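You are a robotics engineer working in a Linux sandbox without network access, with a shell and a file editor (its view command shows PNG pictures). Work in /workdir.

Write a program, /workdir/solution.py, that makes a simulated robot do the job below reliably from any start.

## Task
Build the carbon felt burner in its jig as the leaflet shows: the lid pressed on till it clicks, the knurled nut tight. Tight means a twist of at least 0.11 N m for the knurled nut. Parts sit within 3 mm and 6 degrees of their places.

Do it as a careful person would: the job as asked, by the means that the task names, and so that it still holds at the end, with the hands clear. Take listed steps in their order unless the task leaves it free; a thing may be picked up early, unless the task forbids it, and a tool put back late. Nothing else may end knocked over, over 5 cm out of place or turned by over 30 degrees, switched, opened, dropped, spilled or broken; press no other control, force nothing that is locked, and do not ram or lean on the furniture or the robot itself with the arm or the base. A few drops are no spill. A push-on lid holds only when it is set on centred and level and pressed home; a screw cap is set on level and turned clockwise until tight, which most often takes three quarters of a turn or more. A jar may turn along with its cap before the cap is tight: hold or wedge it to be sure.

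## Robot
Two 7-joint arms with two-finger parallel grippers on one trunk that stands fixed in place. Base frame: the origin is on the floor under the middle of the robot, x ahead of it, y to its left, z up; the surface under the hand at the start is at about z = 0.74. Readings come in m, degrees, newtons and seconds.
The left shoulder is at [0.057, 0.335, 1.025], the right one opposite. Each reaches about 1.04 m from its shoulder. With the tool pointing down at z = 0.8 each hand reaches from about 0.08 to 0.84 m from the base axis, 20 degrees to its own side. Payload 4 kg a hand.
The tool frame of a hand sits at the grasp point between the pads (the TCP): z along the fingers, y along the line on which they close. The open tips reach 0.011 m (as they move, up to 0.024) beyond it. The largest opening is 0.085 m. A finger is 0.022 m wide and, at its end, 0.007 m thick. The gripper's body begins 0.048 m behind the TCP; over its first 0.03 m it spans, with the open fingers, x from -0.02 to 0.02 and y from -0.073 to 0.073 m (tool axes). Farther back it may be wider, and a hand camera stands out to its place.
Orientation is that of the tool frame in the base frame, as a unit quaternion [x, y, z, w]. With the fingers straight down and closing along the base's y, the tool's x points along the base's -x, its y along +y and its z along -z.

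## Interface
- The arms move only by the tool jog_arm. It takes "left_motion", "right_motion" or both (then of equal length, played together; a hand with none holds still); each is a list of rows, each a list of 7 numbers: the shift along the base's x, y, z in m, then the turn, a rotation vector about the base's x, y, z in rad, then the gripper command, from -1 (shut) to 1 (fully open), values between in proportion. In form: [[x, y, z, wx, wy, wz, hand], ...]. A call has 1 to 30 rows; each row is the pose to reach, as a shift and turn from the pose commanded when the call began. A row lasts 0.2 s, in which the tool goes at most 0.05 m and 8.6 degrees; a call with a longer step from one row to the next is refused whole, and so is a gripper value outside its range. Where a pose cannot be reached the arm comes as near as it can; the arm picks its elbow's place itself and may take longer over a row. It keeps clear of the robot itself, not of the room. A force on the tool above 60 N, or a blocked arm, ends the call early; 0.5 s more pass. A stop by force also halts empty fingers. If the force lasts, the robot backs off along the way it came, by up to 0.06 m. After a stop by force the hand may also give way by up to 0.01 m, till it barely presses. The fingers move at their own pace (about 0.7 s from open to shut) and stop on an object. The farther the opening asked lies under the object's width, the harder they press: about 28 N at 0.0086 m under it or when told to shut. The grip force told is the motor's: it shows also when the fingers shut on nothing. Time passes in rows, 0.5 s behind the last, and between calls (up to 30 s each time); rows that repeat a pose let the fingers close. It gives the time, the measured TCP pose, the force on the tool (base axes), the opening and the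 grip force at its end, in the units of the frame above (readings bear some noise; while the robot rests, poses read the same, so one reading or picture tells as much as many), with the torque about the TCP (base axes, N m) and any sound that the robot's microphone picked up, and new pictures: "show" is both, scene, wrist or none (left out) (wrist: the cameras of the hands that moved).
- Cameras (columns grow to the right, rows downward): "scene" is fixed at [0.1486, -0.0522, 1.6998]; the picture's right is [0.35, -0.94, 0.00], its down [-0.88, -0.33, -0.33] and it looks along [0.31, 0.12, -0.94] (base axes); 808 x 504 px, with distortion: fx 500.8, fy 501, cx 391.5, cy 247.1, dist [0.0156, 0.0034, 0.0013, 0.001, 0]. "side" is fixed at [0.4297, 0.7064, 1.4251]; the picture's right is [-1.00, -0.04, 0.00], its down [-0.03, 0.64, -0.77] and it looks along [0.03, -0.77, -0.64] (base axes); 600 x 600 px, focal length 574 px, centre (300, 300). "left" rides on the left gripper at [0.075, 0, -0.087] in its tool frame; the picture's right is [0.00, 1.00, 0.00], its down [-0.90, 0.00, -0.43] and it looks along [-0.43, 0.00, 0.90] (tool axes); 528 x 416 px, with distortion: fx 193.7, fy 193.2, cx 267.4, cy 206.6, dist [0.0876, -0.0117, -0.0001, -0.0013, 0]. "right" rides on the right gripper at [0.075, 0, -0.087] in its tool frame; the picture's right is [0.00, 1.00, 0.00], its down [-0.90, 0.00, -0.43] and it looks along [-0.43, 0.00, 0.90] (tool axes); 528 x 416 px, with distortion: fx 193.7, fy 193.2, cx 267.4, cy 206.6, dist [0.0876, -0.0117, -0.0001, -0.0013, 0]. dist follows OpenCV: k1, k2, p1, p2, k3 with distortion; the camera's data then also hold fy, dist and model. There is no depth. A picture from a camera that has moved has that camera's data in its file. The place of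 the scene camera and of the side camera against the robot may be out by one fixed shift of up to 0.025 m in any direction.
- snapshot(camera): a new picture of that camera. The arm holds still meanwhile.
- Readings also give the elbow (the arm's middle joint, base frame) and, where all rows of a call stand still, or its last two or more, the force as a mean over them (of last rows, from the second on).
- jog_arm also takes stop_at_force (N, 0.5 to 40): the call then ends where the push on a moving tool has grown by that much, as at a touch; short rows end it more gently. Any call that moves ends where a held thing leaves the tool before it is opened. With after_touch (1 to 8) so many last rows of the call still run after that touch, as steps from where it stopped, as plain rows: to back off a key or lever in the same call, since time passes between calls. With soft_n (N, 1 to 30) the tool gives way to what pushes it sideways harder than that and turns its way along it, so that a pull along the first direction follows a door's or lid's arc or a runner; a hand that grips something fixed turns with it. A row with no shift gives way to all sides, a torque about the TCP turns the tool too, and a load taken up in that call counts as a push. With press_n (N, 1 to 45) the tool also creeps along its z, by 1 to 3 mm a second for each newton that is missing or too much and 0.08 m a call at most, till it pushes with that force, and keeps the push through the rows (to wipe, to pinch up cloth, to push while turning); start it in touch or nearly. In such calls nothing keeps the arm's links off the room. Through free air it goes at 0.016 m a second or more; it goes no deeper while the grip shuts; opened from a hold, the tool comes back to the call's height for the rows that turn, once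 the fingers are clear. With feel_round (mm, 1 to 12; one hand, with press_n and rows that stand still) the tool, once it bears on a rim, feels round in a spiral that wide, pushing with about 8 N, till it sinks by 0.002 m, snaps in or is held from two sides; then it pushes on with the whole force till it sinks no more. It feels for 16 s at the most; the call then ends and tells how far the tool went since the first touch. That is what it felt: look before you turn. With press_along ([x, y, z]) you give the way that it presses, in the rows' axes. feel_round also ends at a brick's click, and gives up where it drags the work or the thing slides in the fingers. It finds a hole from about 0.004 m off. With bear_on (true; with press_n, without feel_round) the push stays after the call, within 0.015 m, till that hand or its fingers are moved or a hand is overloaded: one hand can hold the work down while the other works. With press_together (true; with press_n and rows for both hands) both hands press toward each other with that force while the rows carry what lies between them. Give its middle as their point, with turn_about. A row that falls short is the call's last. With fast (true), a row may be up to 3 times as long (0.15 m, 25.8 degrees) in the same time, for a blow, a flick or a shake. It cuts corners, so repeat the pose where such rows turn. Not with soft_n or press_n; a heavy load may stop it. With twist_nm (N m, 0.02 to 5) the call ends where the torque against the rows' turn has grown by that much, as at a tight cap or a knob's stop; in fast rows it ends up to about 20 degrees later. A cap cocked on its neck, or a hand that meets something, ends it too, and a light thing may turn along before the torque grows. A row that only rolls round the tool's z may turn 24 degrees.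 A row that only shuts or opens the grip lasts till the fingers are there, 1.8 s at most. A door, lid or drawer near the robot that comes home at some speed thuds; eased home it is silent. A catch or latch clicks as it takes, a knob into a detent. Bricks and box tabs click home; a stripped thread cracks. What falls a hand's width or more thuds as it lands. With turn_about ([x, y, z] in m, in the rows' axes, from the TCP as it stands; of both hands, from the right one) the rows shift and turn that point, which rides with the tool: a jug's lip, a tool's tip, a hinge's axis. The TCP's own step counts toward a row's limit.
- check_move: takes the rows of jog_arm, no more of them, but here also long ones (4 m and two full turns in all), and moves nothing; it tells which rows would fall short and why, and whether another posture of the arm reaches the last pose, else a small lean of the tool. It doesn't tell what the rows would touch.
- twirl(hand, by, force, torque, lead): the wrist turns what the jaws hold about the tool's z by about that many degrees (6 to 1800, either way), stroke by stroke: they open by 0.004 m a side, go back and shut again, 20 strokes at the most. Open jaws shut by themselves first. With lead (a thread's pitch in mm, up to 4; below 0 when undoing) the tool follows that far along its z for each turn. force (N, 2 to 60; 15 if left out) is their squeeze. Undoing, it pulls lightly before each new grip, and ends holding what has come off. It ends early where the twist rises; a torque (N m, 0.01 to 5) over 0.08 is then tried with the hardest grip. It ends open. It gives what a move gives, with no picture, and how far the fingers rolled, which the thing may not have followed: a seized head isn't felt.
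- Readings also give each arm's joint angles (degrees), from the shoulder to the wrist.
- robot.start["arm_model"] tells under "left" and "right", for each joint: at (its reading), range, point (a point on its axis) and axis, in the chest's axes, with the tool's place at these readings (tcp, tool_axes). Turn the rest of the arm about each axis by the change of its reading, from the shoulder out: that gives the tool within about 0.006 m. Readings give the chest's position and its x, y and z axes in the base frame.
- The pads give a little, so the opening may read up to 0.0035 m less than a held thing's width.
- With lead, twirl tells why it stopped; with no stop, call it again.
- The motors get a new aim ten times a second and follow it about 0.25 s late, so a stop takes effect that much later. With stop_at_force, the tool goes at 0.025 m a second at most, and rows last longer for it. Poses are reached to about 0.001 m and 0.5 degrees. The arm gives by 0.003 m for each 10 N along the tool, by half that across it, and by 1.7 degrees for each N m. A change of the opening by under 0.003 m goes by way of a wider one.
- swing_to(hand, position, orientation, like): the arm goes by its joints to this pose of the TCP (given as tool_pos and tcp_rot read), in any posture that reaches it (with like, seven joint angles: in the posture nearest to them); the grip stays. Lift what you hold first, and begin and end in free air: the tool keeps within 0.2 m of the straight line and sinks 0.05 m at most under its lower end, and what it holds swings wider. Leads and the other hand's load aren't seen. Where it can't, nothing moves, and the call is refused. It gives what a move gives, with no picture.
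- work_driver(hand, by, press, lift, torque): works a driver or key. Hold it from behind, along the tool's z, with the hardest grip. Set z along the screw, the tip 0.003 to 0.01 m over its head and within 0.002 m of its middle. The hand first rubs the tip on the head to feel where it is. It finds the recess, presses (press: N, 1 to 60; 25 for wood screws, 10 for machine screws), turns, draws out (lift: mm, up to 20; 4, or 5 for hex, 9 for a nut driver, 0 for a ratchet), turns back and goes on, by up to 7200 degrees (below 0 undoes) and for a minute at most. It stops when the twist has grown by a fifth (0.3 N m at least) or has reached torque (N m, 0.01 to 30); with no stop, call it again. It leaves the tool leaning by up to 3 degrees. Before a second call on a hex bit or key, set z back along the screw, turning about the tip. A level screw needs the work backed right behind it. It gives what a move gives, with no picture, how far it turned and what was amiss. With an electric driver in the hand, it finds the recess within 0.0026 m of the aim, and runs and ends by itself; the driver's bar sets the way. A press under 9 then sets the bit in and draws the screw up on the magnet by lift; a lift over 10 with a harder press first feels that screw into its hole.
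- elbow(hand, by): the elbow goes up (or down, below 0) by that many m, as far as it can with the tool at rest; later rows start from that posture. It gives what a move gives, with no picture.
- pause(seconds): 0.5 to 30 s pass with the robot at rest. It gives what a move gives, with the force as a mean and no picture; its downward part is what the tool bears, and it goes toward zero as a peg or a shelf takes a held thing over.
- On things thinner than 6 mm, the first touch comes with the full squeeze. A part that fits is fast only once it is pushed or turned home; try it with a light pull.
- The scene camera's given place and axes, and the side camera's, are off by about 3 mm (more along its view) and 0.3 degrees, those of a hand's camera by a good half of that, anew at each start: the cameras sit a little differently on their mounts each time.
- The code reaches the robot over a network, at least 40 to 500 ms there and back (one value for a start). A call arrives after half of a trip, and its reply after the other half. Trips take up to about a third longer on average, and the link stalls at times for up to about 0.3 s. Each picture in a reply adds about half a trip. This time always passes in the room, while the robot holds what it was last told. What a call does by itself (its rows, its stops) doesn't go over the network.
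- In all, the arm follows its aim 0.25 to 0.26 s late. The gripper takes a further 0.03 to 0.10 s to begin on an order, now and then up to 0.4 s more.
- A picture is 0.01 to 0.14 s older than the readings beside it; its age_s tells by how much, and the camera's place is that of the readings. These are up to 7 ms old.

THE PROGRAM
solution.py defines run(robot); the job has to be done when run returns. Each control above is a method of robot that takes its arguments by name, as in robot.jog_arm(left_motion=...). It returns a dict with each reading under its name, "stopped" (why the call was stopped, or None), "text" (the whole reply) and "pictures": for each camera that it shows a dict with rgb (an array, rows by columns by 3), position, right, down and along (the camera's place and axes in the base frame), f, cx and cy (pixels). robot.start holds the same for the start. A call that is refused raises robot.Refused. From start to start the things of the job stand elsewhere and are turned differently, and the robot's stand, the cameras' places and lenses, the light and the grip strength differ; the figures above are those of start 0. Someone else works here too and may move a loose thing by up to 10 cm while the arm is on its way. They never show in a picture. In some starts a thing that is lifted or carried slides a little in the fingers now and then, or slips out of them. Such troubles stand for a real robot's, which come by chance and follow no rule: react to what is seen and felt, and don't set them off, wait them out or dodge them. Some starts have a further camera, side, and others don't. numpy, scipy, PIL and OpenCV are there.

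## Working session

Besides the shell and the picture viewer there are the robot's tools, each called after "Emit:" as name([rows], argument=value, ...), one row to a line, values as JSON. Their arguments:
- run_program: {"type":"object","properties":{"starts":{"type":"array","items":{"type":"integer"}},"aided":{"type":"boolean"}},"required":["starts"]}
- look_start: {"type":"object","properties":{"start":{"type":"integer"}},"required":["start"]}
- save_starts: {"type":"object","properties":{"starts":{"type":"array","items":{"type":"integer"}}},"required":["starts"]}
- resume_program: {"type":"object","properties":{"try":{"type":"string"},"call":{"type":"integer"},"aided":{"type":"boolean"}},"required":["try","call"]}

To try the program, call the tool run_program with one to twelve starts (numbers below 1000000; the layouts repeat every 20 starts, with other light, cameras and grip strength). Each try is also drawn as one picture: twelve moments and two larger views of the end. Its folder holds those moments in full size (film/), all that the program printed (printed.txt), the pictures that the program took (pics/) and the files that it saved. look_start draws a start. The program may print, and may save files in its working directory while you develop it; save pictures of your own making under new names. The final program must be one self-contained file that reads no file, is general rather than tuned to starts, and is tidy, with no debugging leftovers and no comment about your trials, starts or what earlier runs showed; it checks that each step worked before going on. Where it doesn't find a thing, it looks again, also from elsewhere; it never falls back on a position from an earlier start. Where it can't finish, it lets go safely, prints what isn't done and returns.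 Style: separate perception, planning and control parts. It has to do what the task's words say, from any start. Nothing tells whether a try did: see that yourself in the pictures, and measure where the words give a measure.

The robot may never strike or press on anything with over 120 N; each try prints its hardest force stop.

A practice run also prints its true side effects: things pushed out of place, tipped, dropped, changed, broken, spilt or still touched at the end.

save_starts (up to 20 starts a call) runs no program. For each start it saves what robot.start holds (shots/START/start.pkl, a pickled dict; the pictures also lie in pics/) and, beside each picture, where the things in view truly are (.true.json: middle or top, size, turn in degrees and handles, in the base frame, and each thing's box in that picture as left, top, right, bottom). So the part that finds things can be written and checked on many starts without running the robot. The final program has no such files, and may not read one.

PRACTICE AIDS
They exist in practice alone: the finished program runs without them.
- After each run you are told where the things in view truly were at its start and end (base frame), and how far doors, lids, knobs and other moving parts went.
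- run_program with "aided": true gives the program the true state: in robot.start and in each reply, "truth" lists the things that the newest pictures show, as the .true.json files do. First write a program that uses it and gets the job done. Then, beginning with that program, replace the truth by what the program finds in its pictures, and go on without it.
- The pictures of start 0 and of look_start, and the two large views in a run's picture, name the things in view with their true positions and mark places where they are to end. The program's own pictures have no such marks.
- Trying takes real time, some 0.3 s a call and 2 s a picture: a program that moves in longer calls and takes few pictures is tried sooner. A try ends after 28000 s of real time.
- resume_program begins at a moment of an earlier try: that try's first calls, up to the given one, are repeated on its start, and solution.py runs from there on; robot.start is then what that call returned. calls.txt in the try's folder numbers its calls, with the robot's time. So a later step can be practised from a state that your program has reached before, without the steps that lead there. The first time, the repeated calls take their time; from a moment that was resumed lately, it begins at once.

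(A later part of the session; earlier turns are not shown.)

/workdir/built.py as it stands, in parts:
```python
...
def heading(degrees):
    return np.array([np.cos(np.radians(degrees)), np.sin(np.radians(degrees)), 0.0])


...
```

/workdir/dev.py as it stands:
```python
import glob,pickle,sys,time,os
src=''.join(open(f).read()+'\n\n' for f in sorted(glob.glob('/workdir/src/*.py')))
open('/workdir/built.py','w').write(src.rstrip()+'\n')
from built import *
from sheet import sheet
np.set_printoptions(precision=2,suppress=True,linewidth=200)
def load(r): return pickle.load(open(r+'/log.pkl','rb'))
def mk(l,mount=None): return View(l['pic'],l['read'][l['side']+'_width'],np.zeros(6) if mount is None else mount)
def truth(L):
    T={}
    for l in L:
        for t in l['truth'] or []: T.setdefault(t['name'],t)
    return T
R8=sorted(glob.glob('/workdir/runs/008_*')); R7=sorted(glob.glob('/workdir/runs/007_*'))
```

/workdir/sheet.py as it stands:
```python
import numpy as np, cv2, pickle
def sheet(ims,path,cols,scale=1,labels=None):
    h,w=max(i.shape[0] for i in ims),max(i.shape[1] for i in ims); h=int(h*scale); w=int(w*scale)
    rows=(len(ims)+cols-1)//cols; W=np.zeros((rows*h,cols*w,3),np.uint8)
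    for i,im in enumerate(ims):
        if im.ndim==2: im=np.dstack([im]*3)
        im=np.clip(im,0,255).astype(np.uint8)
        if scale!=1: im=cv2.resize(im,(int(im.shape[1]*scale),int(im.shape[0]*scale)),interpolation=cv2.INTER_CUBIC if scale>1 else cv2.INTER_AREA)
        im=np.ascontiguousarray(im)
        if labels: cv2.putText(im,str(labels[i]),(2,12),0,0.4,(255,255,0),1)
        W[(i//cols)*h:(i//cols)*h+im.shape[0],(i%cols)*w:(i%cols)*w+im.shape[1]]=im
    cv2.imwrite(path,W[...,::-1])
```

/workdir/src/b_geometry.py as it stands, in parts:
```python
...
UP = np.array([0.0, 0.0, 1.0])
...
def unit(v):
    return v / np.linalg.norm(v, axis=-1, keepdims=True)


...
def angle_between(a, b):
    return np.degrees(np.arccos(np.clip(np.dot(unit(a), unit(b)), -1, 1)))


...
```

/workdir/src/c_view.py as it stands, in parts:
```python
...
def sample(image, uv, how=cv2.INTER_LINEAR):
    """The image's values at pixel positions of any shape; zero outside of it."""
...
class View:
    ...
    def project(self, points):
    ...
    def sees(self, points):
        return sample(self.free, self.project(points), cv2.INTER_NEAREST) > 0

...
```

View /workdir/v/a.png

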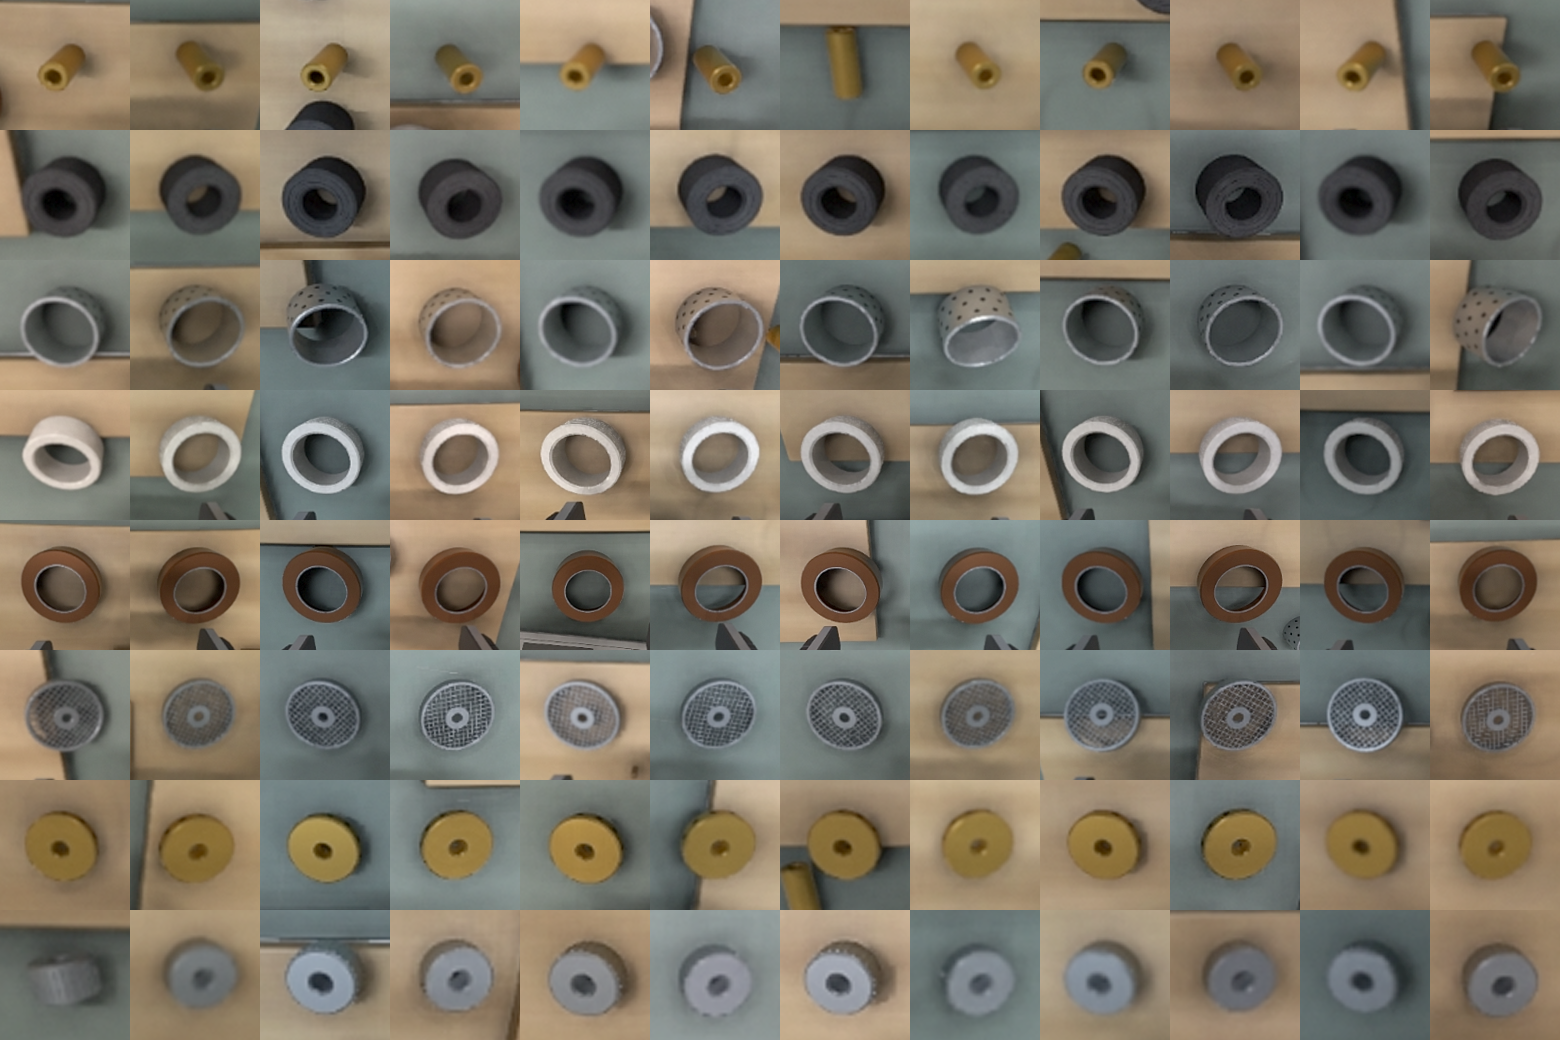

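```bash
cd /workdir && cat > src/a_head.py <<'EOF'
import itertools
from dataclasses import dataclass, field, replace
from functools import cached_property

import cv2
import numpy as np
from scipy.spatial.transform import Rotation

# ======================================================================================
# The job: sizes in metres, heights in the base frame
# ======================================================================================

TABLE_TOP, BOARD_TOP, JIG_TOP = 0.740, 0.752, 0.764
BOARD_HALF = np.array([0.13, 0.21])
JIG_HALF, STUD_TOP = 0.045, 0.808


@dataclass(frozen=True)
class Part:
    """A round part. Its drawing is in mm: radii, and heights from its lower face."""
    name: str
    material: str
    solid: tuple            # rings of material: (inner radius, outer radius, bottom, top)
    edges: tuple            # circles that show as an edge: (radius, height)
    lines: tuple = ()       # circles that show as a thin bright line
    reversible: bool = True

    @property
    def radius(self):
        return max(ring[1] for ring in self.solid) / 1000

    @property
    def height(self):
        return max(ring[3] for ring in self.solid) / 1000


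TUBE = Part("brass core tube", "brass", ((3, 6.25, 0, 31.5),),
            ((6.2, 31.5), (3, 31.5), (6.2, 0), (3, 0)))
FELT = Part("carbon felt coil", "black", ((7.25, 15.5, 0, 24),),
            ((15.5, 23.5), (7.25, 24), (15.5, 0), (7.25, 0)))
WALL = Part("drilled inner wall", "steel", ((16.6, 18, 0, 24),),
            ((18, 0.8), (16.6, 0.8), (18, 23.2), (16.6, 23.2)), ((17.3, 24), (17.3, 0)))
WICK = Part("white wick ring", "white", ((19.3, 25.2, 0, 22),),
            ((25.2, 22), (19.3, 22), (25.2, 0), (19.3, 0)))
LID = Part("brown burner lid", "brown", ((28.5, 30, 0, 21), (19, 30, 19.5, 21)),
           ((30, 21), (30, 0)), ((19.3, 21),), reversible=False)
GAUZE = Part("gauze cover", "steel", ((19.8, 21.3, 0, 9), (3, 21.3, 8, 9)),
             ((6.3, 9), (3, 9), (21.3, 0)), ((20.5, 9),), reversible=False)
SPREADER = Part("brass flame spreader", "brass", ((3, 13.8, 3, 10), (3, 10, 0, 4)),
                ((13.8, 10), (3, 10), (13.8, 3), (10, 0)), reversible=False)
NUT = Part("knurled nut", "steel", ((3, 9.6, 0, 12),),
           ((9.6, 12), (3, 12), (9.6, 0), (3, 0)))
PARTS = (TUBE, FELT, WALL, WICK, LID, GAUZE, SPREADER, NUT)
EOF
cat >> src/b_geometry.py <<'EOF'


@dataclass(frozen=True)
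class Pose:
    """Where a round part is: its middle, and its axis from the lower face to the upper one."""
    centre: np.ndarray
    axis: np.ndarray = field(default_factory=UP.copy)

    @property
    def tilt(self):
        return angle_between(self.axis, UP)
EOF
cat >> src/c_view.py <<'EOF'

    @cached_property
    def gradient(self):
        """Along columns and rows, each for brightness and two colour differences."""
        red, green, blue = cv2.split(cv2.GaussianBlur(self.log, (0, 0), 0.7))
        mixed = cv2.merge([(red + green + blue) / 3, 1.2 * (red - green), 0.9 * ((red + green) / 2 - blue)])
        return [cv2.Sobel(mixed, cv2.CV_32F, 1 - k, k, ksize=1) / 2 for k in (0, 1)]

    @cached_property
    def blue(self):
        return cv2.GaussianBlur(self.log[..., 2], (0, 0), 0.7)

    @cached_property
    def edge_field(self):
        """Each pixel's edge direction as a doubled angle; the length nears 1 on a clean edge."""
        gx, gy = self.gradient
        xx, yy, xy = (cv2.GaussianBlur((a * b).sum(2), (0, 0), 0.8) for a, b in ((gx, gx), (gy, gy), (gx, gy)))
        energy = xx + yy
        scale = self.free / np.sqrt(energy + 1e-9) / (np.sqrt(energy) + 0.03)
        return cv2.merge([(xx - yy) * scale, 2 * xy * scale])
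EOF
cat > src/e_fit.py <<'EOF'
# ======================================================================================
# Perception: fitting the drawing of a part to pictures
# ======================================================================================

def hidden_by(solid, points, eye, skin=0.35):
    """Which points, in a part's own frame and in mm, the part hides from the eye."""
    ray = eye - points
    a = (ray[:, :2] ** 2).sum(1) + 1e-9
    b = (points[:, :2] * ray[:, :2]).sum(1)
    c = (points[:, :2] ** 2).sum(1)
    rise = np.where(abs(ray[:, 2]) < 1e-6, 1e-6, ray[:, 2])
    hidden = np.zeros(len(points), bool)
    for inner, outer, bottom, top in solid:
        ends = np.sort([(bottom + skin - points[:, 2]) / rise, (top - skin - points[:, 2]) / rise], 0).clip(0, 1)
        far = (a * ends ** 2 + 2 * b * ends + c).max(0)
        t = np.clip(-b / a, ends[0], ends[1])
        near = a * t * t + 2 * b * t + c
        hidden |= (ends[1] > ends[0]) & (far > (inner + skin) ** 2) & (near < (outer - skin) ** 2)
    return hidden


@dataclass
class Outline:
    """Points on the visible lines of a part, in the base frame."""
    points: np.ndarray
    tangents: np.ndarray
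    outward: np.ndarray
    curve: np.ndarray       # which line of the drawing each point is on
    bright: np.ndarray      # a thin bright line rather than an edge
    weight: np.ndarray


def outline(part, pose, view, count=40):
    eye = (view.position - pose.centre) * 1000
    eye_height = eye @ pose.axis
    eye_out = np.linalg.norm(eye - eye_height * pose.axis) + 1e-6
    toward = unit(eye - eye_height * pose.axis + 1e-9)
    frame = np.stack([toward, np.cross(pose.axis, toward), pose.axis])
    half = part.height * 500
    circles = part.edges + part.lines
    rows = []
    for index, (radius, height) in enumerate(circles):
        facing = (height - half) * eye_height > 0
        bright = index >= len(part.edges)
        doubled = any(abs(radius - r) < 1 and abs(height - z) < 1 for r, z in part.lines)
        if bright == facing or not doubled:
            number = int(count * np.clip(radius / part.radius / 1000, 0.4, 1))
            for angle in (np.arange(number) + 0.5) * 2 * np.pi / number:
                rows.append((radius, angle, height, 0, index, bright, 1 if facing else 0.5))
    _, radius, bottom, top = part.solid[0]
    if eye_out > 3 * radius:
        number = int(np.clip(count * (top - bottom) / radius / 8, 2, count / 3))
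        for side, share in itertools.product((-1, 1), (np.arange(number) + 1) / (number + 1)):
            rows.append((radius, side * np.arccos(radius / eye_out), bottom + share * (top - bottom),
                         1, len(circles), False, 0.7))
    radius, angle, height, straight, curve, bright, weight = np.array(rows, float).T
    outward = np.stack([np.cos(angle), np.sin(angle), 0 * angle], 1)
    local = radius[:, None] * outward + np.outer(height, UP)
    tangents = np.where(straight[:, None] > 0, UP, np.cross(UP, outward))
    shown = ~hidden_by(part.solid, local, np.array([eye_out, 0, eye_height + half]))
    return Outline(pose.centre + (local[shown] - half * UP) @ frame / 1000, tangents[shown] @ frame,
                   outward[shown] @ frame, curve[shown].astype(int), bright[shown] > 0, weight[shown])


def image_normals(view, points, tangents):
    uv = view.project(points)
    along = unit(view.project(points + 1e-4 * tangents) - uv + 1e-12)
    return uv, np.stack([-along[..., 1], along[..., 0]], -1)


def edge_offsets(view, points, tangents, reach, bright=False):
    """For each point: the pixels to the best edge across it, its clarity, and pixels per metre of shift."""
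    uv, normal = image_normals(view, points, tangents)
    steps = np.arange(-reach - 0.25, reach + 0.3, 0.25)
    line = uv[:, None] + steps[None, :, None] * normal[:, None]
    gx, gy = (sample(g, line, cv2.INTER_CUBIC) for g in view.gradient)
    strength = np.linalg.norm(gx * normal[:, None, :1] + gy * normal[:, None, 1:], axis=2)
    if np.any(bright):
        middle, left, right = (sample(view.blue, line[bright] + k * normal[bright, None], cv2.INTER_CUBIC)
                               for k in (0, -1.5, 1.5))
        strength[bright] = np.maximum(middle - (left + right) / 2, 0)
    inner = strength[:, 1:-1]
    peaks = (inner >= strength[:, :-2]) & (inner > strength[:, 2:])
    appeal = peaks * np.sqrt(inner) * np.exp(-(steps[1:-1] / reach) ** 2)
    best, row = appeal.argmax(1) + 1, np.arange(len(uv))
    before, peak, after = (strength[row, best + k] for k in (-1, 0, 1))
    found = (appeal.max(1) > 0) & (sample(view.free, uv, cv2.INTER_NEAREST) > 0)
    offset = steps[best] + 0.125 * (before - after) / np.minimum(before - 2 * peak + after, -1e-9)
    gain = np.stack([((view.project(points + 1e-5 * e) - uv) * normal).sum(1) * 1e5 for e in np.eye(3)], 1)
    return np.where(found, offset, 0), found * peak ** 2 / (peak ** 2 + 0.04 ** 2), gain


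def refine_pose(part, pose, views, shift=(0.005, 0.005, 0.003), lean=0.2, reaches=(3, 2.5, 2, 1.5, 1.5, 1.2, 1.2), rs=0.0001):
    """Moves the drawing onto the edges in the views; shift and lean say how far it may be off."""
    curves = len(part.edges) + len(part.lines) + 1
    spread = np.r_[shift, [lean] * 3, [rs] * curves] + 1e-8
    moved = np.zeros(len(spread))
    for reach in reaches:
        normal, pull = np.diag(spread ** -2), -moved / spread ** 2
        for view in views:
            shape = outline(part, pose, view)
            points = shape.points + shape.outward * moved[6:][shape.curve, None]
            offset, clarity, gain = edge_offsets(view, points, shape.tangents, reach, shape.bright)
            jacobian = np.c_[gain, np.cross(points - pose.centre, gain),
                             np.eye(curves)[shape.curve] * (gain * shape.outward).sum(1, keepdims=True)]
            weight = shape.weight * clarity / (1 + (offset / (0.4 * reach)) ** 2)
            normal += jacobian.T @ (jacobian * weight[:, None])
            pull += jacobian.T @ (weight * offset)
        step = np.linalg.solve(normal, pull)
        moved += step
        pose = Pose(pose.centre + step[:3], Rotation.from_rotvec(step[3:6]).apply(pose.axis))
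    refine_pose.dbg = moved
    return pose
EOF
cat >> dev.py <<'EOF'
M=pickle.load(open('/workdir/mounts.pkl','rb'))
def crop(v,part,pose,size=150,draw=True,zoom=1.):
    uv=v.project(pose.centre); h=(max(part.radius*2,part.height)*0.92/np.linalg.norm(v.position-pose.centre)*193+3)*zoom; sc=size/2/h
    im=cv2.warpAffine(v.rgb,np.array([[sc,0,size/2-uv[0]*sc],[0,sc,size/2-uv[1]*sc]]),(size,size),flags=cv2.INTER_CUBIC)
    im=((im/255.)**.75*255).astype(np.uint8)
    if draw:
        o=outline(part,pose,v)
        for p,b,s in zip((v.project(o.points)-uv)*sc+size/2,o.bright,v.sees(o.points)):
            x,y=np.round(p).astype(int)
            if s and 0<=x<size-1 and 0<=y<size-1: im[y:y+2,x:x+2]=(255,0,255) if b else (0,255,0)
    return im
def tof(l,name):
    for t in l['truth'] or []:
        if t['name']==name: return t
EOF
cat > t1.py <<'EOF'
from dev import *
res={p:[] for p in PARTS}
for r in R8:
    L=load(r)
    for p in PARTS:
        ls=[l for l in L if l['tag'] in('look '+p.name,'pre '+p.name)]
        ts=[tof(l,p.name) for l in ls]
        if not ls or None in ts or any(t['centre']!=ts[0]['centre'] for t in ts) or ts[0]['tilt']>2: continue
        vs=[mk(l,M[r,l['side']]) for l in ls]; c=np.array(ts[0]['centre']); c[2]=(0.740 if c[2]-p.height/2<0.746 else 0.752)+p.height/2
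        q=refine_pose(p,Pose(c),vs,shift=(.002,.002,.002),lean=0.05,rs=0.001)
        res[p].append(np.r_[(q.centre-c)*1e3,q.tilt,refine_pose.dbg[6:]*1e3])
for p in PARTS:
    a=np.array(res[p]); print(p.name,len(a),p.edges+p.lines); print('  med',np.median(a,0)); print('  sd ',a.std(0))
EOF
python3 t1.py
```

```text
brass core tube 11 ((6.2, 31.5), (3, 31.5), (6.2, 0), (3, 0))
  med [-0.14  0.19 -0.51  0.51  0.18 -0.17 -0.47  0.   -0.26]
  sd  [0.59 0.59 0.29 0.18 0.09 0.14 0.12 0.   0.12]
carbon felt coil 11 ((15.5, 23.5), (7.25, 24), (15.5, 0), (7.25, 0))
  med [-0.31  0.55 -0.32  1.02 -0.1  -0.14 -0.6   0.48  0.01]
  sd  [0.56 0.48 0.37 0.3  0.04 0.11 0.12 0.14 0.06]
drilled inner wall 8 ((18, 0.8), (16.6, 0.8), (18, 23.2), (16.6, 23.2), (17.3, 24), (17.3, 0))
  med [-0.25  0.33 -0.44  0.68 -0.13 -0.26  0.    0.   -0.29  0.   -0.12]
  sd  [0.62 0.53 0.29 0.17 0.05 0.11 0.   0.   0.04 0.   0.08]
white wick ring 11 ((25.2, 22), (19.3, 22), (25.2, 0), (19.3, 0))
  med [ 0.38  0.71 -0.67  0.12  0.18 -0.82 -0.38  0.38  0.  ]
  sd  [0.64 0.45 0.56 0.08 0.07 0.06 0.1  0.12 0.08]
brown burner lid 12 ((30, 21), (30, 0), (19.3, 21))
  med [ 0.68  0.17 -0.77  0.99 -0.12 -0.28 -0.09  0.  ]
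  sd  [0.61 0.74 0.28 0.25 0.13 0.09 0.03 0.07]
gauze cover 9 ((6.3, 9), (3, 9), (21.3, 0), (20.5, 9))
  med [-0.34  0.17  0.13  0.27  0.55 -0.4   0.06  0.06  0.12]
  sd  [0.59 0.44 0.34 0.19 0.04 0.19 0.09 0.03 0.07]
brass flame spreader 10 ((13.8, 10), (3, 10), (13.8, 3), (10, 0))
  med [-0.78 -0.24 -0.07  0.63  0.1   0.09 -0.14  0.    0.04]
  sd  [0.61 0.69 0.41 0.29 0.07 0.18 0.09 0.   0.09]
knurled nut 10 ((9.6, 12), (3, 12), (9.6, 0), (3, 0))
  med [ 0.47  0.55 -0.52  1.45  0.23 -0.03 -0.13  0.1  -0.34]
  sd  [0.6  0.54 0.49 0.56 0.08 0.12 0.1  0.33 0.16]
```

```bash
cd /workdir && python3 - <<'EOF'
s=open('src/a_head.py').read()
i=s.index('TUBE = Part')
s=s[:i]+'''TUBE = Part("brass core tube", "brass", ((3, 6.25, 0, 31.5),),
            ((6.3, 31), (2.9, 31), (5.9, 0.3), (2.9, 0.3)))
FELT = Part("carbon felt coil", "black", ((7.1, 15.5, 0, 24),),
            ((15.4, 23.2), (7.1, 23.5), (15.2, 0.4), (7.5, 0.2)))
WALL = Part("drilled inner wall", "steel", ((16.3, 17.9, 0, 24),),
            ((17.9, 0.2), (16.3, 0.2), (17.9, 23.8), (16.3, 23.8)), ((17, 23.6), (17, 0.4)))
WICK = Part("white wick ring", "white", ((18.5, 25.2, 0, 22),),
            ((25.3, 21.3), (18.6, 21.3), (25, 0.3), (19.3, 0)))
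LID = Part("brown burner lid", "brown", ((28.5, 30, 0, 21), (19, 30, 19.5, 21)),
           ((29.9, 20.3), (29.8, 0)), ((19.2, 20.3),), reversible=False)
GAUZE = Part("gauze cover", "steel", ((19.8, 21.4, 0, 9), (3, 21.4, 8, 9)),
             ((6.8, 9), (2.7, 9), (21.4, 0)), ((20.6, 9),), reversible=False)
SPREADER = Part("brass flame spreader", "brass", ((3, 13.8, 3, 10), (3, 10, 0, 4)),
                ((13.9, 10), (3.1, 10), (13.7, 3), (10, 0)), reversible=False)
NUT = Part("knurled nut", "steel", ((3, 9.5, 0, 12),),
           ((9.7, 11.6), (3, 11.6), (9.5, 0.3), (3, 0.3)))
PARTS = (TUBE, FELT, WALL, WICK, LID, GAUZE, SPREADER, NUT)
'''
open('src/a_head.py','w').write(s)
EOF
cat > t1.py <<'EOF'
from dev import *
ims=[]
for r in [R8[i] for i in (0,2,4,9)]:
    L=load(r); c=np.array(truth(L)['burner tin']['centre'])
    ls=[l for l in L if l['tag']=='tin'][:2]+[l for l in L if l['tag']=='rot'][:1]+[l for l in L if l['tag']=='tin'][2:]
    for l in ls:
        v=mk(l,M[r,l['side']]); g=np.arange(-0.05,0.05,0.0003125); P=np.stack(np.broadcast_arrays(c[0]+g[:,None],c[1]+g[None],0.768),-1)
        ims.append((sample(v.rgb,v.project(P),cv2.INTER_CUBIC)/255.)**.8*255)
sheet(ims,'v/a.png',5)
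EOF
python3 t1.py
```

```text
(no output)
```

View /workdir/v/a.png

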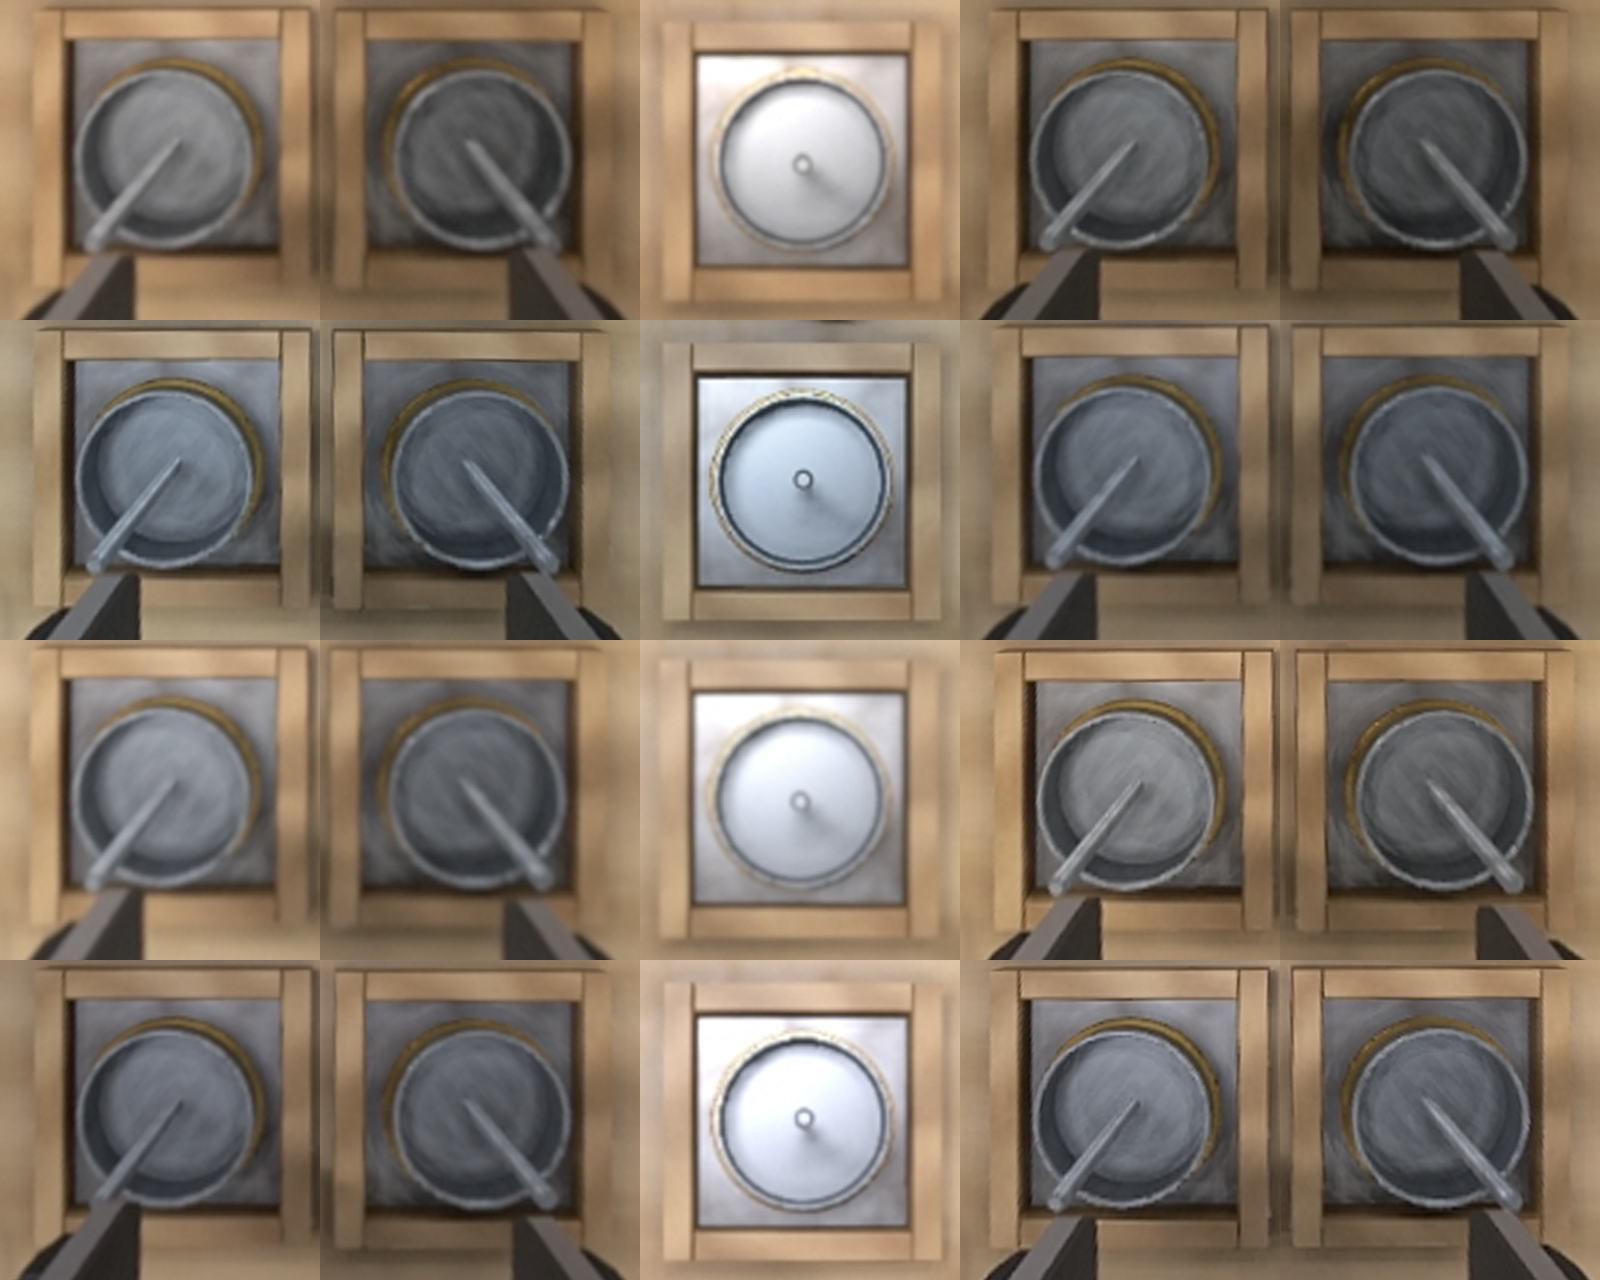

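```bash
cd /workdir && cat > t1.py <<'EOF'
from dev import *
TIN=Part('tin','steel',((26.2,27.8,0,18),),(),((27,18),))
A=[]
for r in R8:
    L=load(r); c0=np.array(truth(L)['burner tin']['centre']); c0[2]=0.752+0.009; out=[]
    for s in('left','right'):
        vs=[mk(l,M[r,s]) for l in L if l['tag']=='tin' and l['side']==s]
        q=refine_pose(TIN,Pose(c0+[0,0,.001]),vs,shift=(.002,.002,.002),lean=0.0,rs=0.001); out+=list((q.centre-c0)*1e3)+[refine_pose.dbg[6]*1e3]
        E=[]
        for p in PARTS:
            ls=[l for l in L if l['tag'] in('look '+p.name,'pre '+p.name) and l['side']==s]
            ts=[tof(l,p.name) for l in ls]
            if not ls or None in ts or any(t['centre']!=ts[0]['centre'] for t in ts) or ts[0]['tilt']>2: continue
            vs=[mk(l,M[r,l['side']]) for l in ls]; c=np.array(ts[0]['centre']); c[2]=(0.740 if c[2]-p.height/2<0.746 else 0.752)+p.height/2
            q=refine_pose(p,Pose(c),vs,shift=(.002,.002,.002),lean=0.0); E.append((q.centre-c)*1e3)
        rd=np.mean([np.array(l['read'][s+'_tool_pos'])-mk(l).tool_position for l in L if l['side']==s and l['tag'][:4] in('look','pre ','tin')],0)*1e3
        if E: print(r[-2:],s[0],'tin',np.array(out[-4:]),'parts',len(E),np.mean(E,0),np.std(E,0),'read-pic',rd)
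    A.append(out)
print(np.median(A,0))
EOF
python3 t1.py
```

```text
41 l tin [-0.17  0.65 -2.86 -0.06] parts 2 [0.09 0.67 0.01] [0.05 0.14 0.09] read-pic [-0.   -0.78 -0.53]
41 r tin [-0.15 -0.59 -2.66  0.03] parts 3 [-0.01 -0.57  0.12] [0.09 0.02 0.23] read-pic [ 0.02  0.66 -0.88]
43 l tin [-0.34  0.85 -3.87  0.06] parts 6 [-0.6   0.82 -0.34] [0.12 0.07 0.42] read-pic [ 0.7  -0.78 -0.46]
43 r tin [ 0.51 -0.42 -2.6  -0.05] parts 2 [ 0.75 -0.5   0.1 ] [0.06 0.04 0.03] read-pic [-0.6   0.72 -1.19]
45 l tin [ 0.32  0.39 -3.52  0.06] parts 5 [ 0.38  0.46 -0.24] [0.14 0.07 0.21] read-pic [-0.39 -0.36 -0.25]
45 r tin [-0.9  -0.03 -3.52  0.02] parts 1 [-0.84  0.16 -0.11] [0. 0. 0.] read-pic [ 0.83  0.27 -0.67]
46 l tin [ 0.68  0.73 -3.17 -0.03] parts 4 [ 0.95  0.68 -0.37] [0.1  0.1  0.35] read-pic [-0.87 -0.54 -0.44]
46 r tin [-0.83 -0.32 -2.14 -0.08] parts 3 [-0.51 -0.47 -0.08] [0.27 0.16 0.14] read-pic [ 0.93  0.31 -1.2 ]
47 l tin [-0.21 -0.52 -3.65  0.03] parts 4 [-0.05 -0.39 -0.27] [0.08 0.08 0.15] read-pic [ 0.33  0.63 -0.4 ]
47 r tin [ 0.21  1.39 -2.56 -0.  ] parts 4 [0.61 1.39 0.47] [0.21 0.07 0.08] read-pic [-0.36 -1.07 -1.02]
48 l tin [ 0.86 -0.11 -3.15 -0.03] parts 3 [ 1.2  -0.14 -0.21] [0.25 0.05 0.54] read-pic [-0.82 -0.14 -0.38]
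48 r tin [-0.93  0.17 -3.07  0.01] parts 5 [-0.8   0.28  0.11] [0.04 0.11 0.24] read-pic [ 1.05 -0.18 -1.05]
49 l tin [ 0.62 -0.57 -3.45  0.01] parts 2 [ 0.66 -0.42 -0.34] [0.12 0.01 0.07] read-pic [-0.74  0.62 -0.42]
49 r tin [-0.86  0.56 -2.57 -0.02] parts 5 [-0.66  0.69  0.17] [0.25 0.17 0.17] read-pic [ 0.94 -0.5  -1.1 ]
52 l tin [-1.06  0.22 -3.42  0.01] parts 4 [-0.82  0.13 -0.5 ] [0.09 0.07 0.29] read-pic [ 1.01 -0.29 -0.27]
52 r tin [ 0.87 -0.52 -2.66  0.03] parts 2 [ 0.89 -0.22  0.14] [0.   0.03 0.09] read-pic [-0.74  0.28 -1.06]
54 l tin [-0.58  0.54 -2.9   0.  ] parts 4 [-0.65  0.62  0.07] [0.1  0.15 0.11] read-pic [ 0.58 -0.44 -0.35]
54 r tin [ 0.21 -0.22 -2.95  0.04] parts 2 [0.55 0.03 0.15] [0.25 0.14 0.17] read-pic [-0.31  0.54 -0.84]
55 l tin [ 0.15  0.8  -3.5   0.03] parts 3 [ 0.11  0.86 -0.22] [0.08 0.18 0.24] read-pic [-0.18 -0.76 -0.26]
55 r tin [-0.54  0.11 -2.4  -0.07] parts 4 [-0.35  0.03  0.47] [0.13 0.09 0.27] read-pic [ 0.4   0.44 -0.81]
56 l tin [-0.64 -0.78 -3.27 -0.  ] parts 4 [-0.55 -0.65 -0.44] [0.07 0.04 0.39] read-pic [ 0.4   0.91 -0.28]
56 r tin [-0.03  1.16 -2.21  0.03] parts 3 [0.17 1.16 0.33] [0.29 0.22 0.23] read-pic [-0.2  -1.02 -0.98]
57 l tin [-0.81 -1.09 -3.08 -0.01] parts 3 [-0.57 -0.96 -0.47] [0.12 0.07 0.13] read-pic [ 0.73  0.83 -0.42]
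57 r tin [ 1.01  0.45 -2.85  0.06] parts 4 [0.95 0.52 0.65] [0.16 0.08 0.09] read-pic [-0.75 -0.51 -1.15]
[-0.19  0.31 -3.34  0.   -0.09  0.04 -2.63  0.02]
```

```bash
cd /workdir && cat > t1.py <<'EOF'
from dev import *
for r in R8[:8]:
    L=load(r)
    for s in('left','right'):
        A=[];b=[];E=[]
        for l in L[1:]:
            if l['side']!=s: continue
            v=mk(l); A.append(np.c_[np.eye(3),v.tool_rotation]); b.append((np.array(l['read'][s+'_tool_pos'])-v.tool_position)*1e3)
            E.append(np.degrees((Rotation.from_quat(l['read'][s+'_tcp_rot'])*Rotation.from_matrix(v.tool_rotation).inv()).as_rotvec()))
        A=np.vstack(A);b=np.concatenate(b); x=np.linalg.lstsq(A,b,rcond=None)[0]
        print(r[-2:],s[0],x,(A@x-b).reshape(-1,3).std(0),'rot',np.mean(E,0),np.std(E,0))
print(L[3]['pic']['position'],L[3]['pic']['along'],L[3]['pic']['down'],L[3]['read']['left_tool_pos'],L[3]['read']['left_tcp_rot'])
EOF
python3 t1.py
```

```text
41 l [-0.13 -0.71 -0.35 -0.1  -0.11  0.15] [0.18 0.21 0.28] rot [-0.02  0.05 -0.04] [0.04 0.04 0.05]
41 r [-0.09  0.58 -0.7  -0.12  0.06  0.18] [0.17 0.16 0.14] rot [-0.01  0.05 -0.03] [0.03 0.05 0.03]
43 l [ 0.6  -0.64 -0.34 -0.12 -0.16  0.1 ] [0.14 0.19 0.21] rot [ 0.05  0.02 -0.04] [0.04 0.05 0.04]
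43 r [-0.6   0.71 -1.09 -0.01  0.03  0.03] [0.12 0.17 0.19] rot [ 0.06  0.02 -0.03] [0.05 0.04 0.05]
45 l [-0.45 -0.4  -0.26 -0.08  0.01 -0.03] [0.14 0.21 0.16] rot [-0.03 -0.1   0.01] [0.04 0.04 0.04]
45 r [ 0.71  0.26 -0.16 -0.14 -0.    0.63] [0.15 0.14 0.15] rot [-0.04 -0.11 -0.01] [0.05 0.04 0.04]
46 l [-0.89 -0.61 -0.33 -0.04  0.09  0.12] [0.16 0.21 0.13] rot [-0.01  0.03 -0.04] [0.03 0.04 0.03]
46 r [ 0.8   0.3  -0.92 -0.16  0.02  0.24] [0.15 0.18 0.13] rot [-0.03  0.03 -0.03] [0.03 0.04 0.05]
47 l [ 0.16  0.61 -0.31 -0.21  0.05  0.1 ] [0.14 0.16 0.15] rot [-0.09  0.   -0.01] [0.04 0.04 0.03]
47 r [-0.49 -1.   -0.87 -0.13 -0.01  0.14] [0.16 0.2  0.15] rot [-0.09  0.02 -0.01] [0.06 0.05 0.05]
48 l [-1.07 -0.08  0.04 -0.26 -0.06  0.45] [0.16 0.17 0.11] rot [-0.01 -0.03 -0.05] [0.03 0.04 0.05]
48 r [ 0.93 -0.04 -0.63 -0.11 -0.09  0.41] [0.14 0.13 0.17] rot [-0.04 -0.02 -0.05] [0.04 0.05 0.05]
49 l [-0.82  0.45  0.2  -0.09  0.18  0.55] [0.15 0.16 0.18] rot [-0.01 -0.    0.07] [0.05 0.04 0.03]
49 r [ 0.78 -0.6  -0.63 -0.16  0.09  0.47] [0.11 0.16 0.16] rot [-0.01  0.    0.07] [0.05 0.05 0.05]
52 l [ 0.89 -0.28  0.07 -0.16  0.    0.35] [0.14 0.16 0.16] rot [ 0.   -0.04  0.03] [0.04 0.05 0.04]
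52 r [-0.86  0.36 -0.9  -0.17 -0.08  0.14] [0.18 0.2  0.13] rot [-0.01 -0.05  0.05] [0.04 0.05 0.04]
[0.44 0.22 1.01] [ 0.43  0.   -0.9 ] [0.9  0.   0.43] [0.5153, 0.2191, 0.9201] [-0.003, 1.0, 0.001, 0.0]
```

```bash
cd /workdir
cat > t1.py <<'EOF'
from dev import *
def opp(c): c=np.asarray(c); return np.stack([c.mean(-1),c[...,0]-c[...,1],(c[...,0]+c[...,1])/2-c[...,2]],-1)
S={p.name:[] for p in PARTS}; S['leaf']=[]; S['wood']=[]
for r in R8:
    L=load(r); T=truth(L); tin=np.array(T['burner tin']['centre'])
    for s in('left','right'):
        W=[];Mt=[]
        for l in L[1:]:
            if l['side']!=s: continue
            v=mk(l,M[r,s]); g=np.stack(np.meshgrid(np.arange(-.25,.15,.005),np.arange(-.33,.33,.005),[0],indexing='ij'),-1).reshape(-1,3)
            on=(abs(g[:,0]+.03)<.125)&(abs(g[:,1])<.2); off=((abs(g[:,0]+.03)>.14)|(abs(g[:,1])>.22))&(g[:,0]>-.2)&(g[:,0]<.12)
            P=g+[tin[0],tin[1],0.752]; ok=v.sees(P); c=opp(sample(v.log,v.project(P)))
            w=np.median(c[ok&on],0) if (ok&on).sum()>100 else np.full(3,np.nan); m=np.median(c[ok&off],0) if (ok&off).sum()>100 else np.full(3,np.nan)
            W.append(w);Mt.append(m)
        w=np.nanmedian(W[:5],0); m=np.nanmedian(Mt[:5],0)
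        if r in R8[:5]: print(r[-2:],s[0],'wood',w,np.nanstd(W,0),'mat',m,np.nanstd(Mt,0),'diff',w-m)
        S['wood'].append(w-m)
        for l in L[1:]:
            if l['side']!=s or l['tag'][:4] not in('look','pre '): continue
            p=[p for p in PARTS if p.name in l['tag']][0]; t=tof(l,p.name)
            if not t or t['tilt']>2: continue
            v=mk(l,M[r,s]); q=refine_pose(p,Pose(np.array(t['centre'])),[v],shift=(.002,.002,.0005),lean=0)
            rr={TUBE:4.6,FELT:11,WALL:17,WICK:22,LID:25,GAUZE:5,SPREADER:8,NUT:6.3}[p]/1e3; a=np.arange(20)*18
            P=q.centre+np.array([heading(x) for x in a])*rr+UP*p.height/2
            S[p.name].append(np.median(opp(sample(v.log,v.project(P))),0)-m)
        for l in L[1:]:
            if l['side']==s and l['tag']=='rot':
                v=mk(l,M[r,s]); b=opp(v.log)-m; k=(b[...,0]>0.5)&(b[...,2]<0.3)&(v.free>0)
                if k.sum()>5000: S['leaf'].append(np.median(b[k],0))
for k,a in S.items(): a=np.array(a); print(k,len(a),np.median(a,0),np.percentile(a,3,axis=0),np.percentile(a,97,axis=0))
EOF
python3 t1.py
```

```text
41 l wood [5.   0.21 0.41] [0.08 0.01 0.02] mat [ 4.79 -0.05  0.06] [0.1 0.  0. ] diff [0.21 0.26 0.35]
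41 r wood [4.79 0.2  0.4 ] [0.1  0.01 0.01] mat [ 4.68 -0.08  0.04] [0.08 0.   0.  ] diff [0.11 0.27 0.36]
43 l wood [5.   0.15 0.36] [0.08 0.01 0.02] mat [ 4.78 -0.1   0.03] [0.07 0.   0.  ] diff [0.22 0.25 0.33]
43 r wood [4.96 0.18 0.41] [0.11 0.01 0.02] mat [ 4.8  -0.08  0.05] [0.1 0.  0. ] diff [0.16 0.26 0.36]
45 l wood [4.98 0.11 0.26] [0.07 0.01 0.02] mat [ 4.72 -0.15 -0.08] [0.09 0.   0.  ] diff [0.26 0.26 0.34]
45 r wood [4.85 0.14 0.3 ] [0.07 0.01 0.02] mat [ 4.65 -0.13 -0.06] [0.08 0.   0.  ] diff [0.2  0.27 0.36]
46 l wood [5.09 0.21 0.36] [0.06 0.01 0.02] mat [ 4.89 -0.05  0.03] [0.1 0.  0. ] diff [0.2  0.26 0.33]
46 r wood [5.   0.15 0.32] [0.08 0.   0.02] mat [ 4.87 -0.11 -0.04] [0.08 0.   0.  ] diff [0.13 0.26 0.36]
47 l wood [5.11 0.16 0.32] [0.05 0.01 0.02] mat [ 4.88 -0.09 -0.01] [0.08 0.   0.  ] diff [0.23 0.25 0.33]
47 r wood [5.03 0.19 0.38] [0.1  0.01 0.02] mat [ 4.82 -0.07  0.03] [0.09 0.   0.  ] diff [0.21 0.26 0.35]
brass core tube 33 [-0.34  0.32  0.77] [-0.7   0.31  0.71] [-0.08  0.35  0.86]
carbon felt coil 36 [-0.77  0.1  -0.04] [-1.11  0.09 -0.04] [-0.64  0.1  -0.02]
drilled inner wall 27 [-0.04  0.07 -0.01] [-0.22  0.06 -0.04] [0.2  0.14 0.05]
white wick ring 33 [0.48 0.12 0.04] [0.13 0.12 0.03] [0.62 0.13 0.06]
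brown burner lid 36 [-0.85  0.55  0.62] [-1.02  0.53  0.6 ] [-0.66  0.56  0.65]
gauze cover 27 [ 0.05  0.06 -0.05] [-0.2   0.06 -0.06] [ 0.3   0.07 -0.04]
brass flame spreader 36 [-0.3   0.34  0.87] [-0.62  0.33  0.86] [-0.08  0.35  0.88]
knurled nut 30 [ 0.01  0.06 -0.06] [-0.26  0.05 -0.07] [ 0.3   0.06 -0.04]
leaf 57 [0.57 0.11 0.02] [0.52 0.11 0.01] [0.68 0.12 0.03]
wood 24 [0.2  0.26 0.34] [0.1  0.25 0.32] [0.26 0.27 0.36]
```

```bash
cd /workdir && cat > t1.py <<'EOF'
from dev import *
def opp(c): c=np.asarray(c); return np.stack([c.mean(-1),c[...,0]-c[...,1],(c[...,0]+c[...,1])/2-c[...,2]],-1)
ims=[]
for r in [R8[0],R8[2],R8[9]]:
    L=load(r); T=truth(L); tin=np.array(T['burner tin']['centre'])
    for l in [L[4],L[5]]:
        v=mk(l,M[r,'left']); g=np.stack(np.meshgrid(np.arange(-.25,.15,.005),np.arange(-.33,.33,.005),[0],indexing='ij'),-1).reshape(-1,3)
        on=(abs(g[:,0]+.03)<.125)&(abs(g[:,1])<.2); off=((abs(g[:,0]+.03)>.14)|(abs(g[:,1])>.22))&(g[:,0]>-.2)&(g[:,0]<.12)
        P=g+[tin[0],tin[1],0.752]; ok=v.sees(P); c=opp(sample(v.log,v.project(P)))
        w=np.median(c[ok&on],0); m=np.median(c[ok&off],0)
        o=opp(cv2.GaussianBlur(v.log,(0,0),0.8))-w; d=unit((m-w)[1:]); perp=-o[...,1]*d[1]+o[...,2]*d[0]
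        ims+=[v.rgb[:330], np.clip(128+perp*1200,0,255)[:330]]
sheet(ims,'v/a.png',4,0.8)
EOF
python3 t1.py
```

```text
(no output)
```

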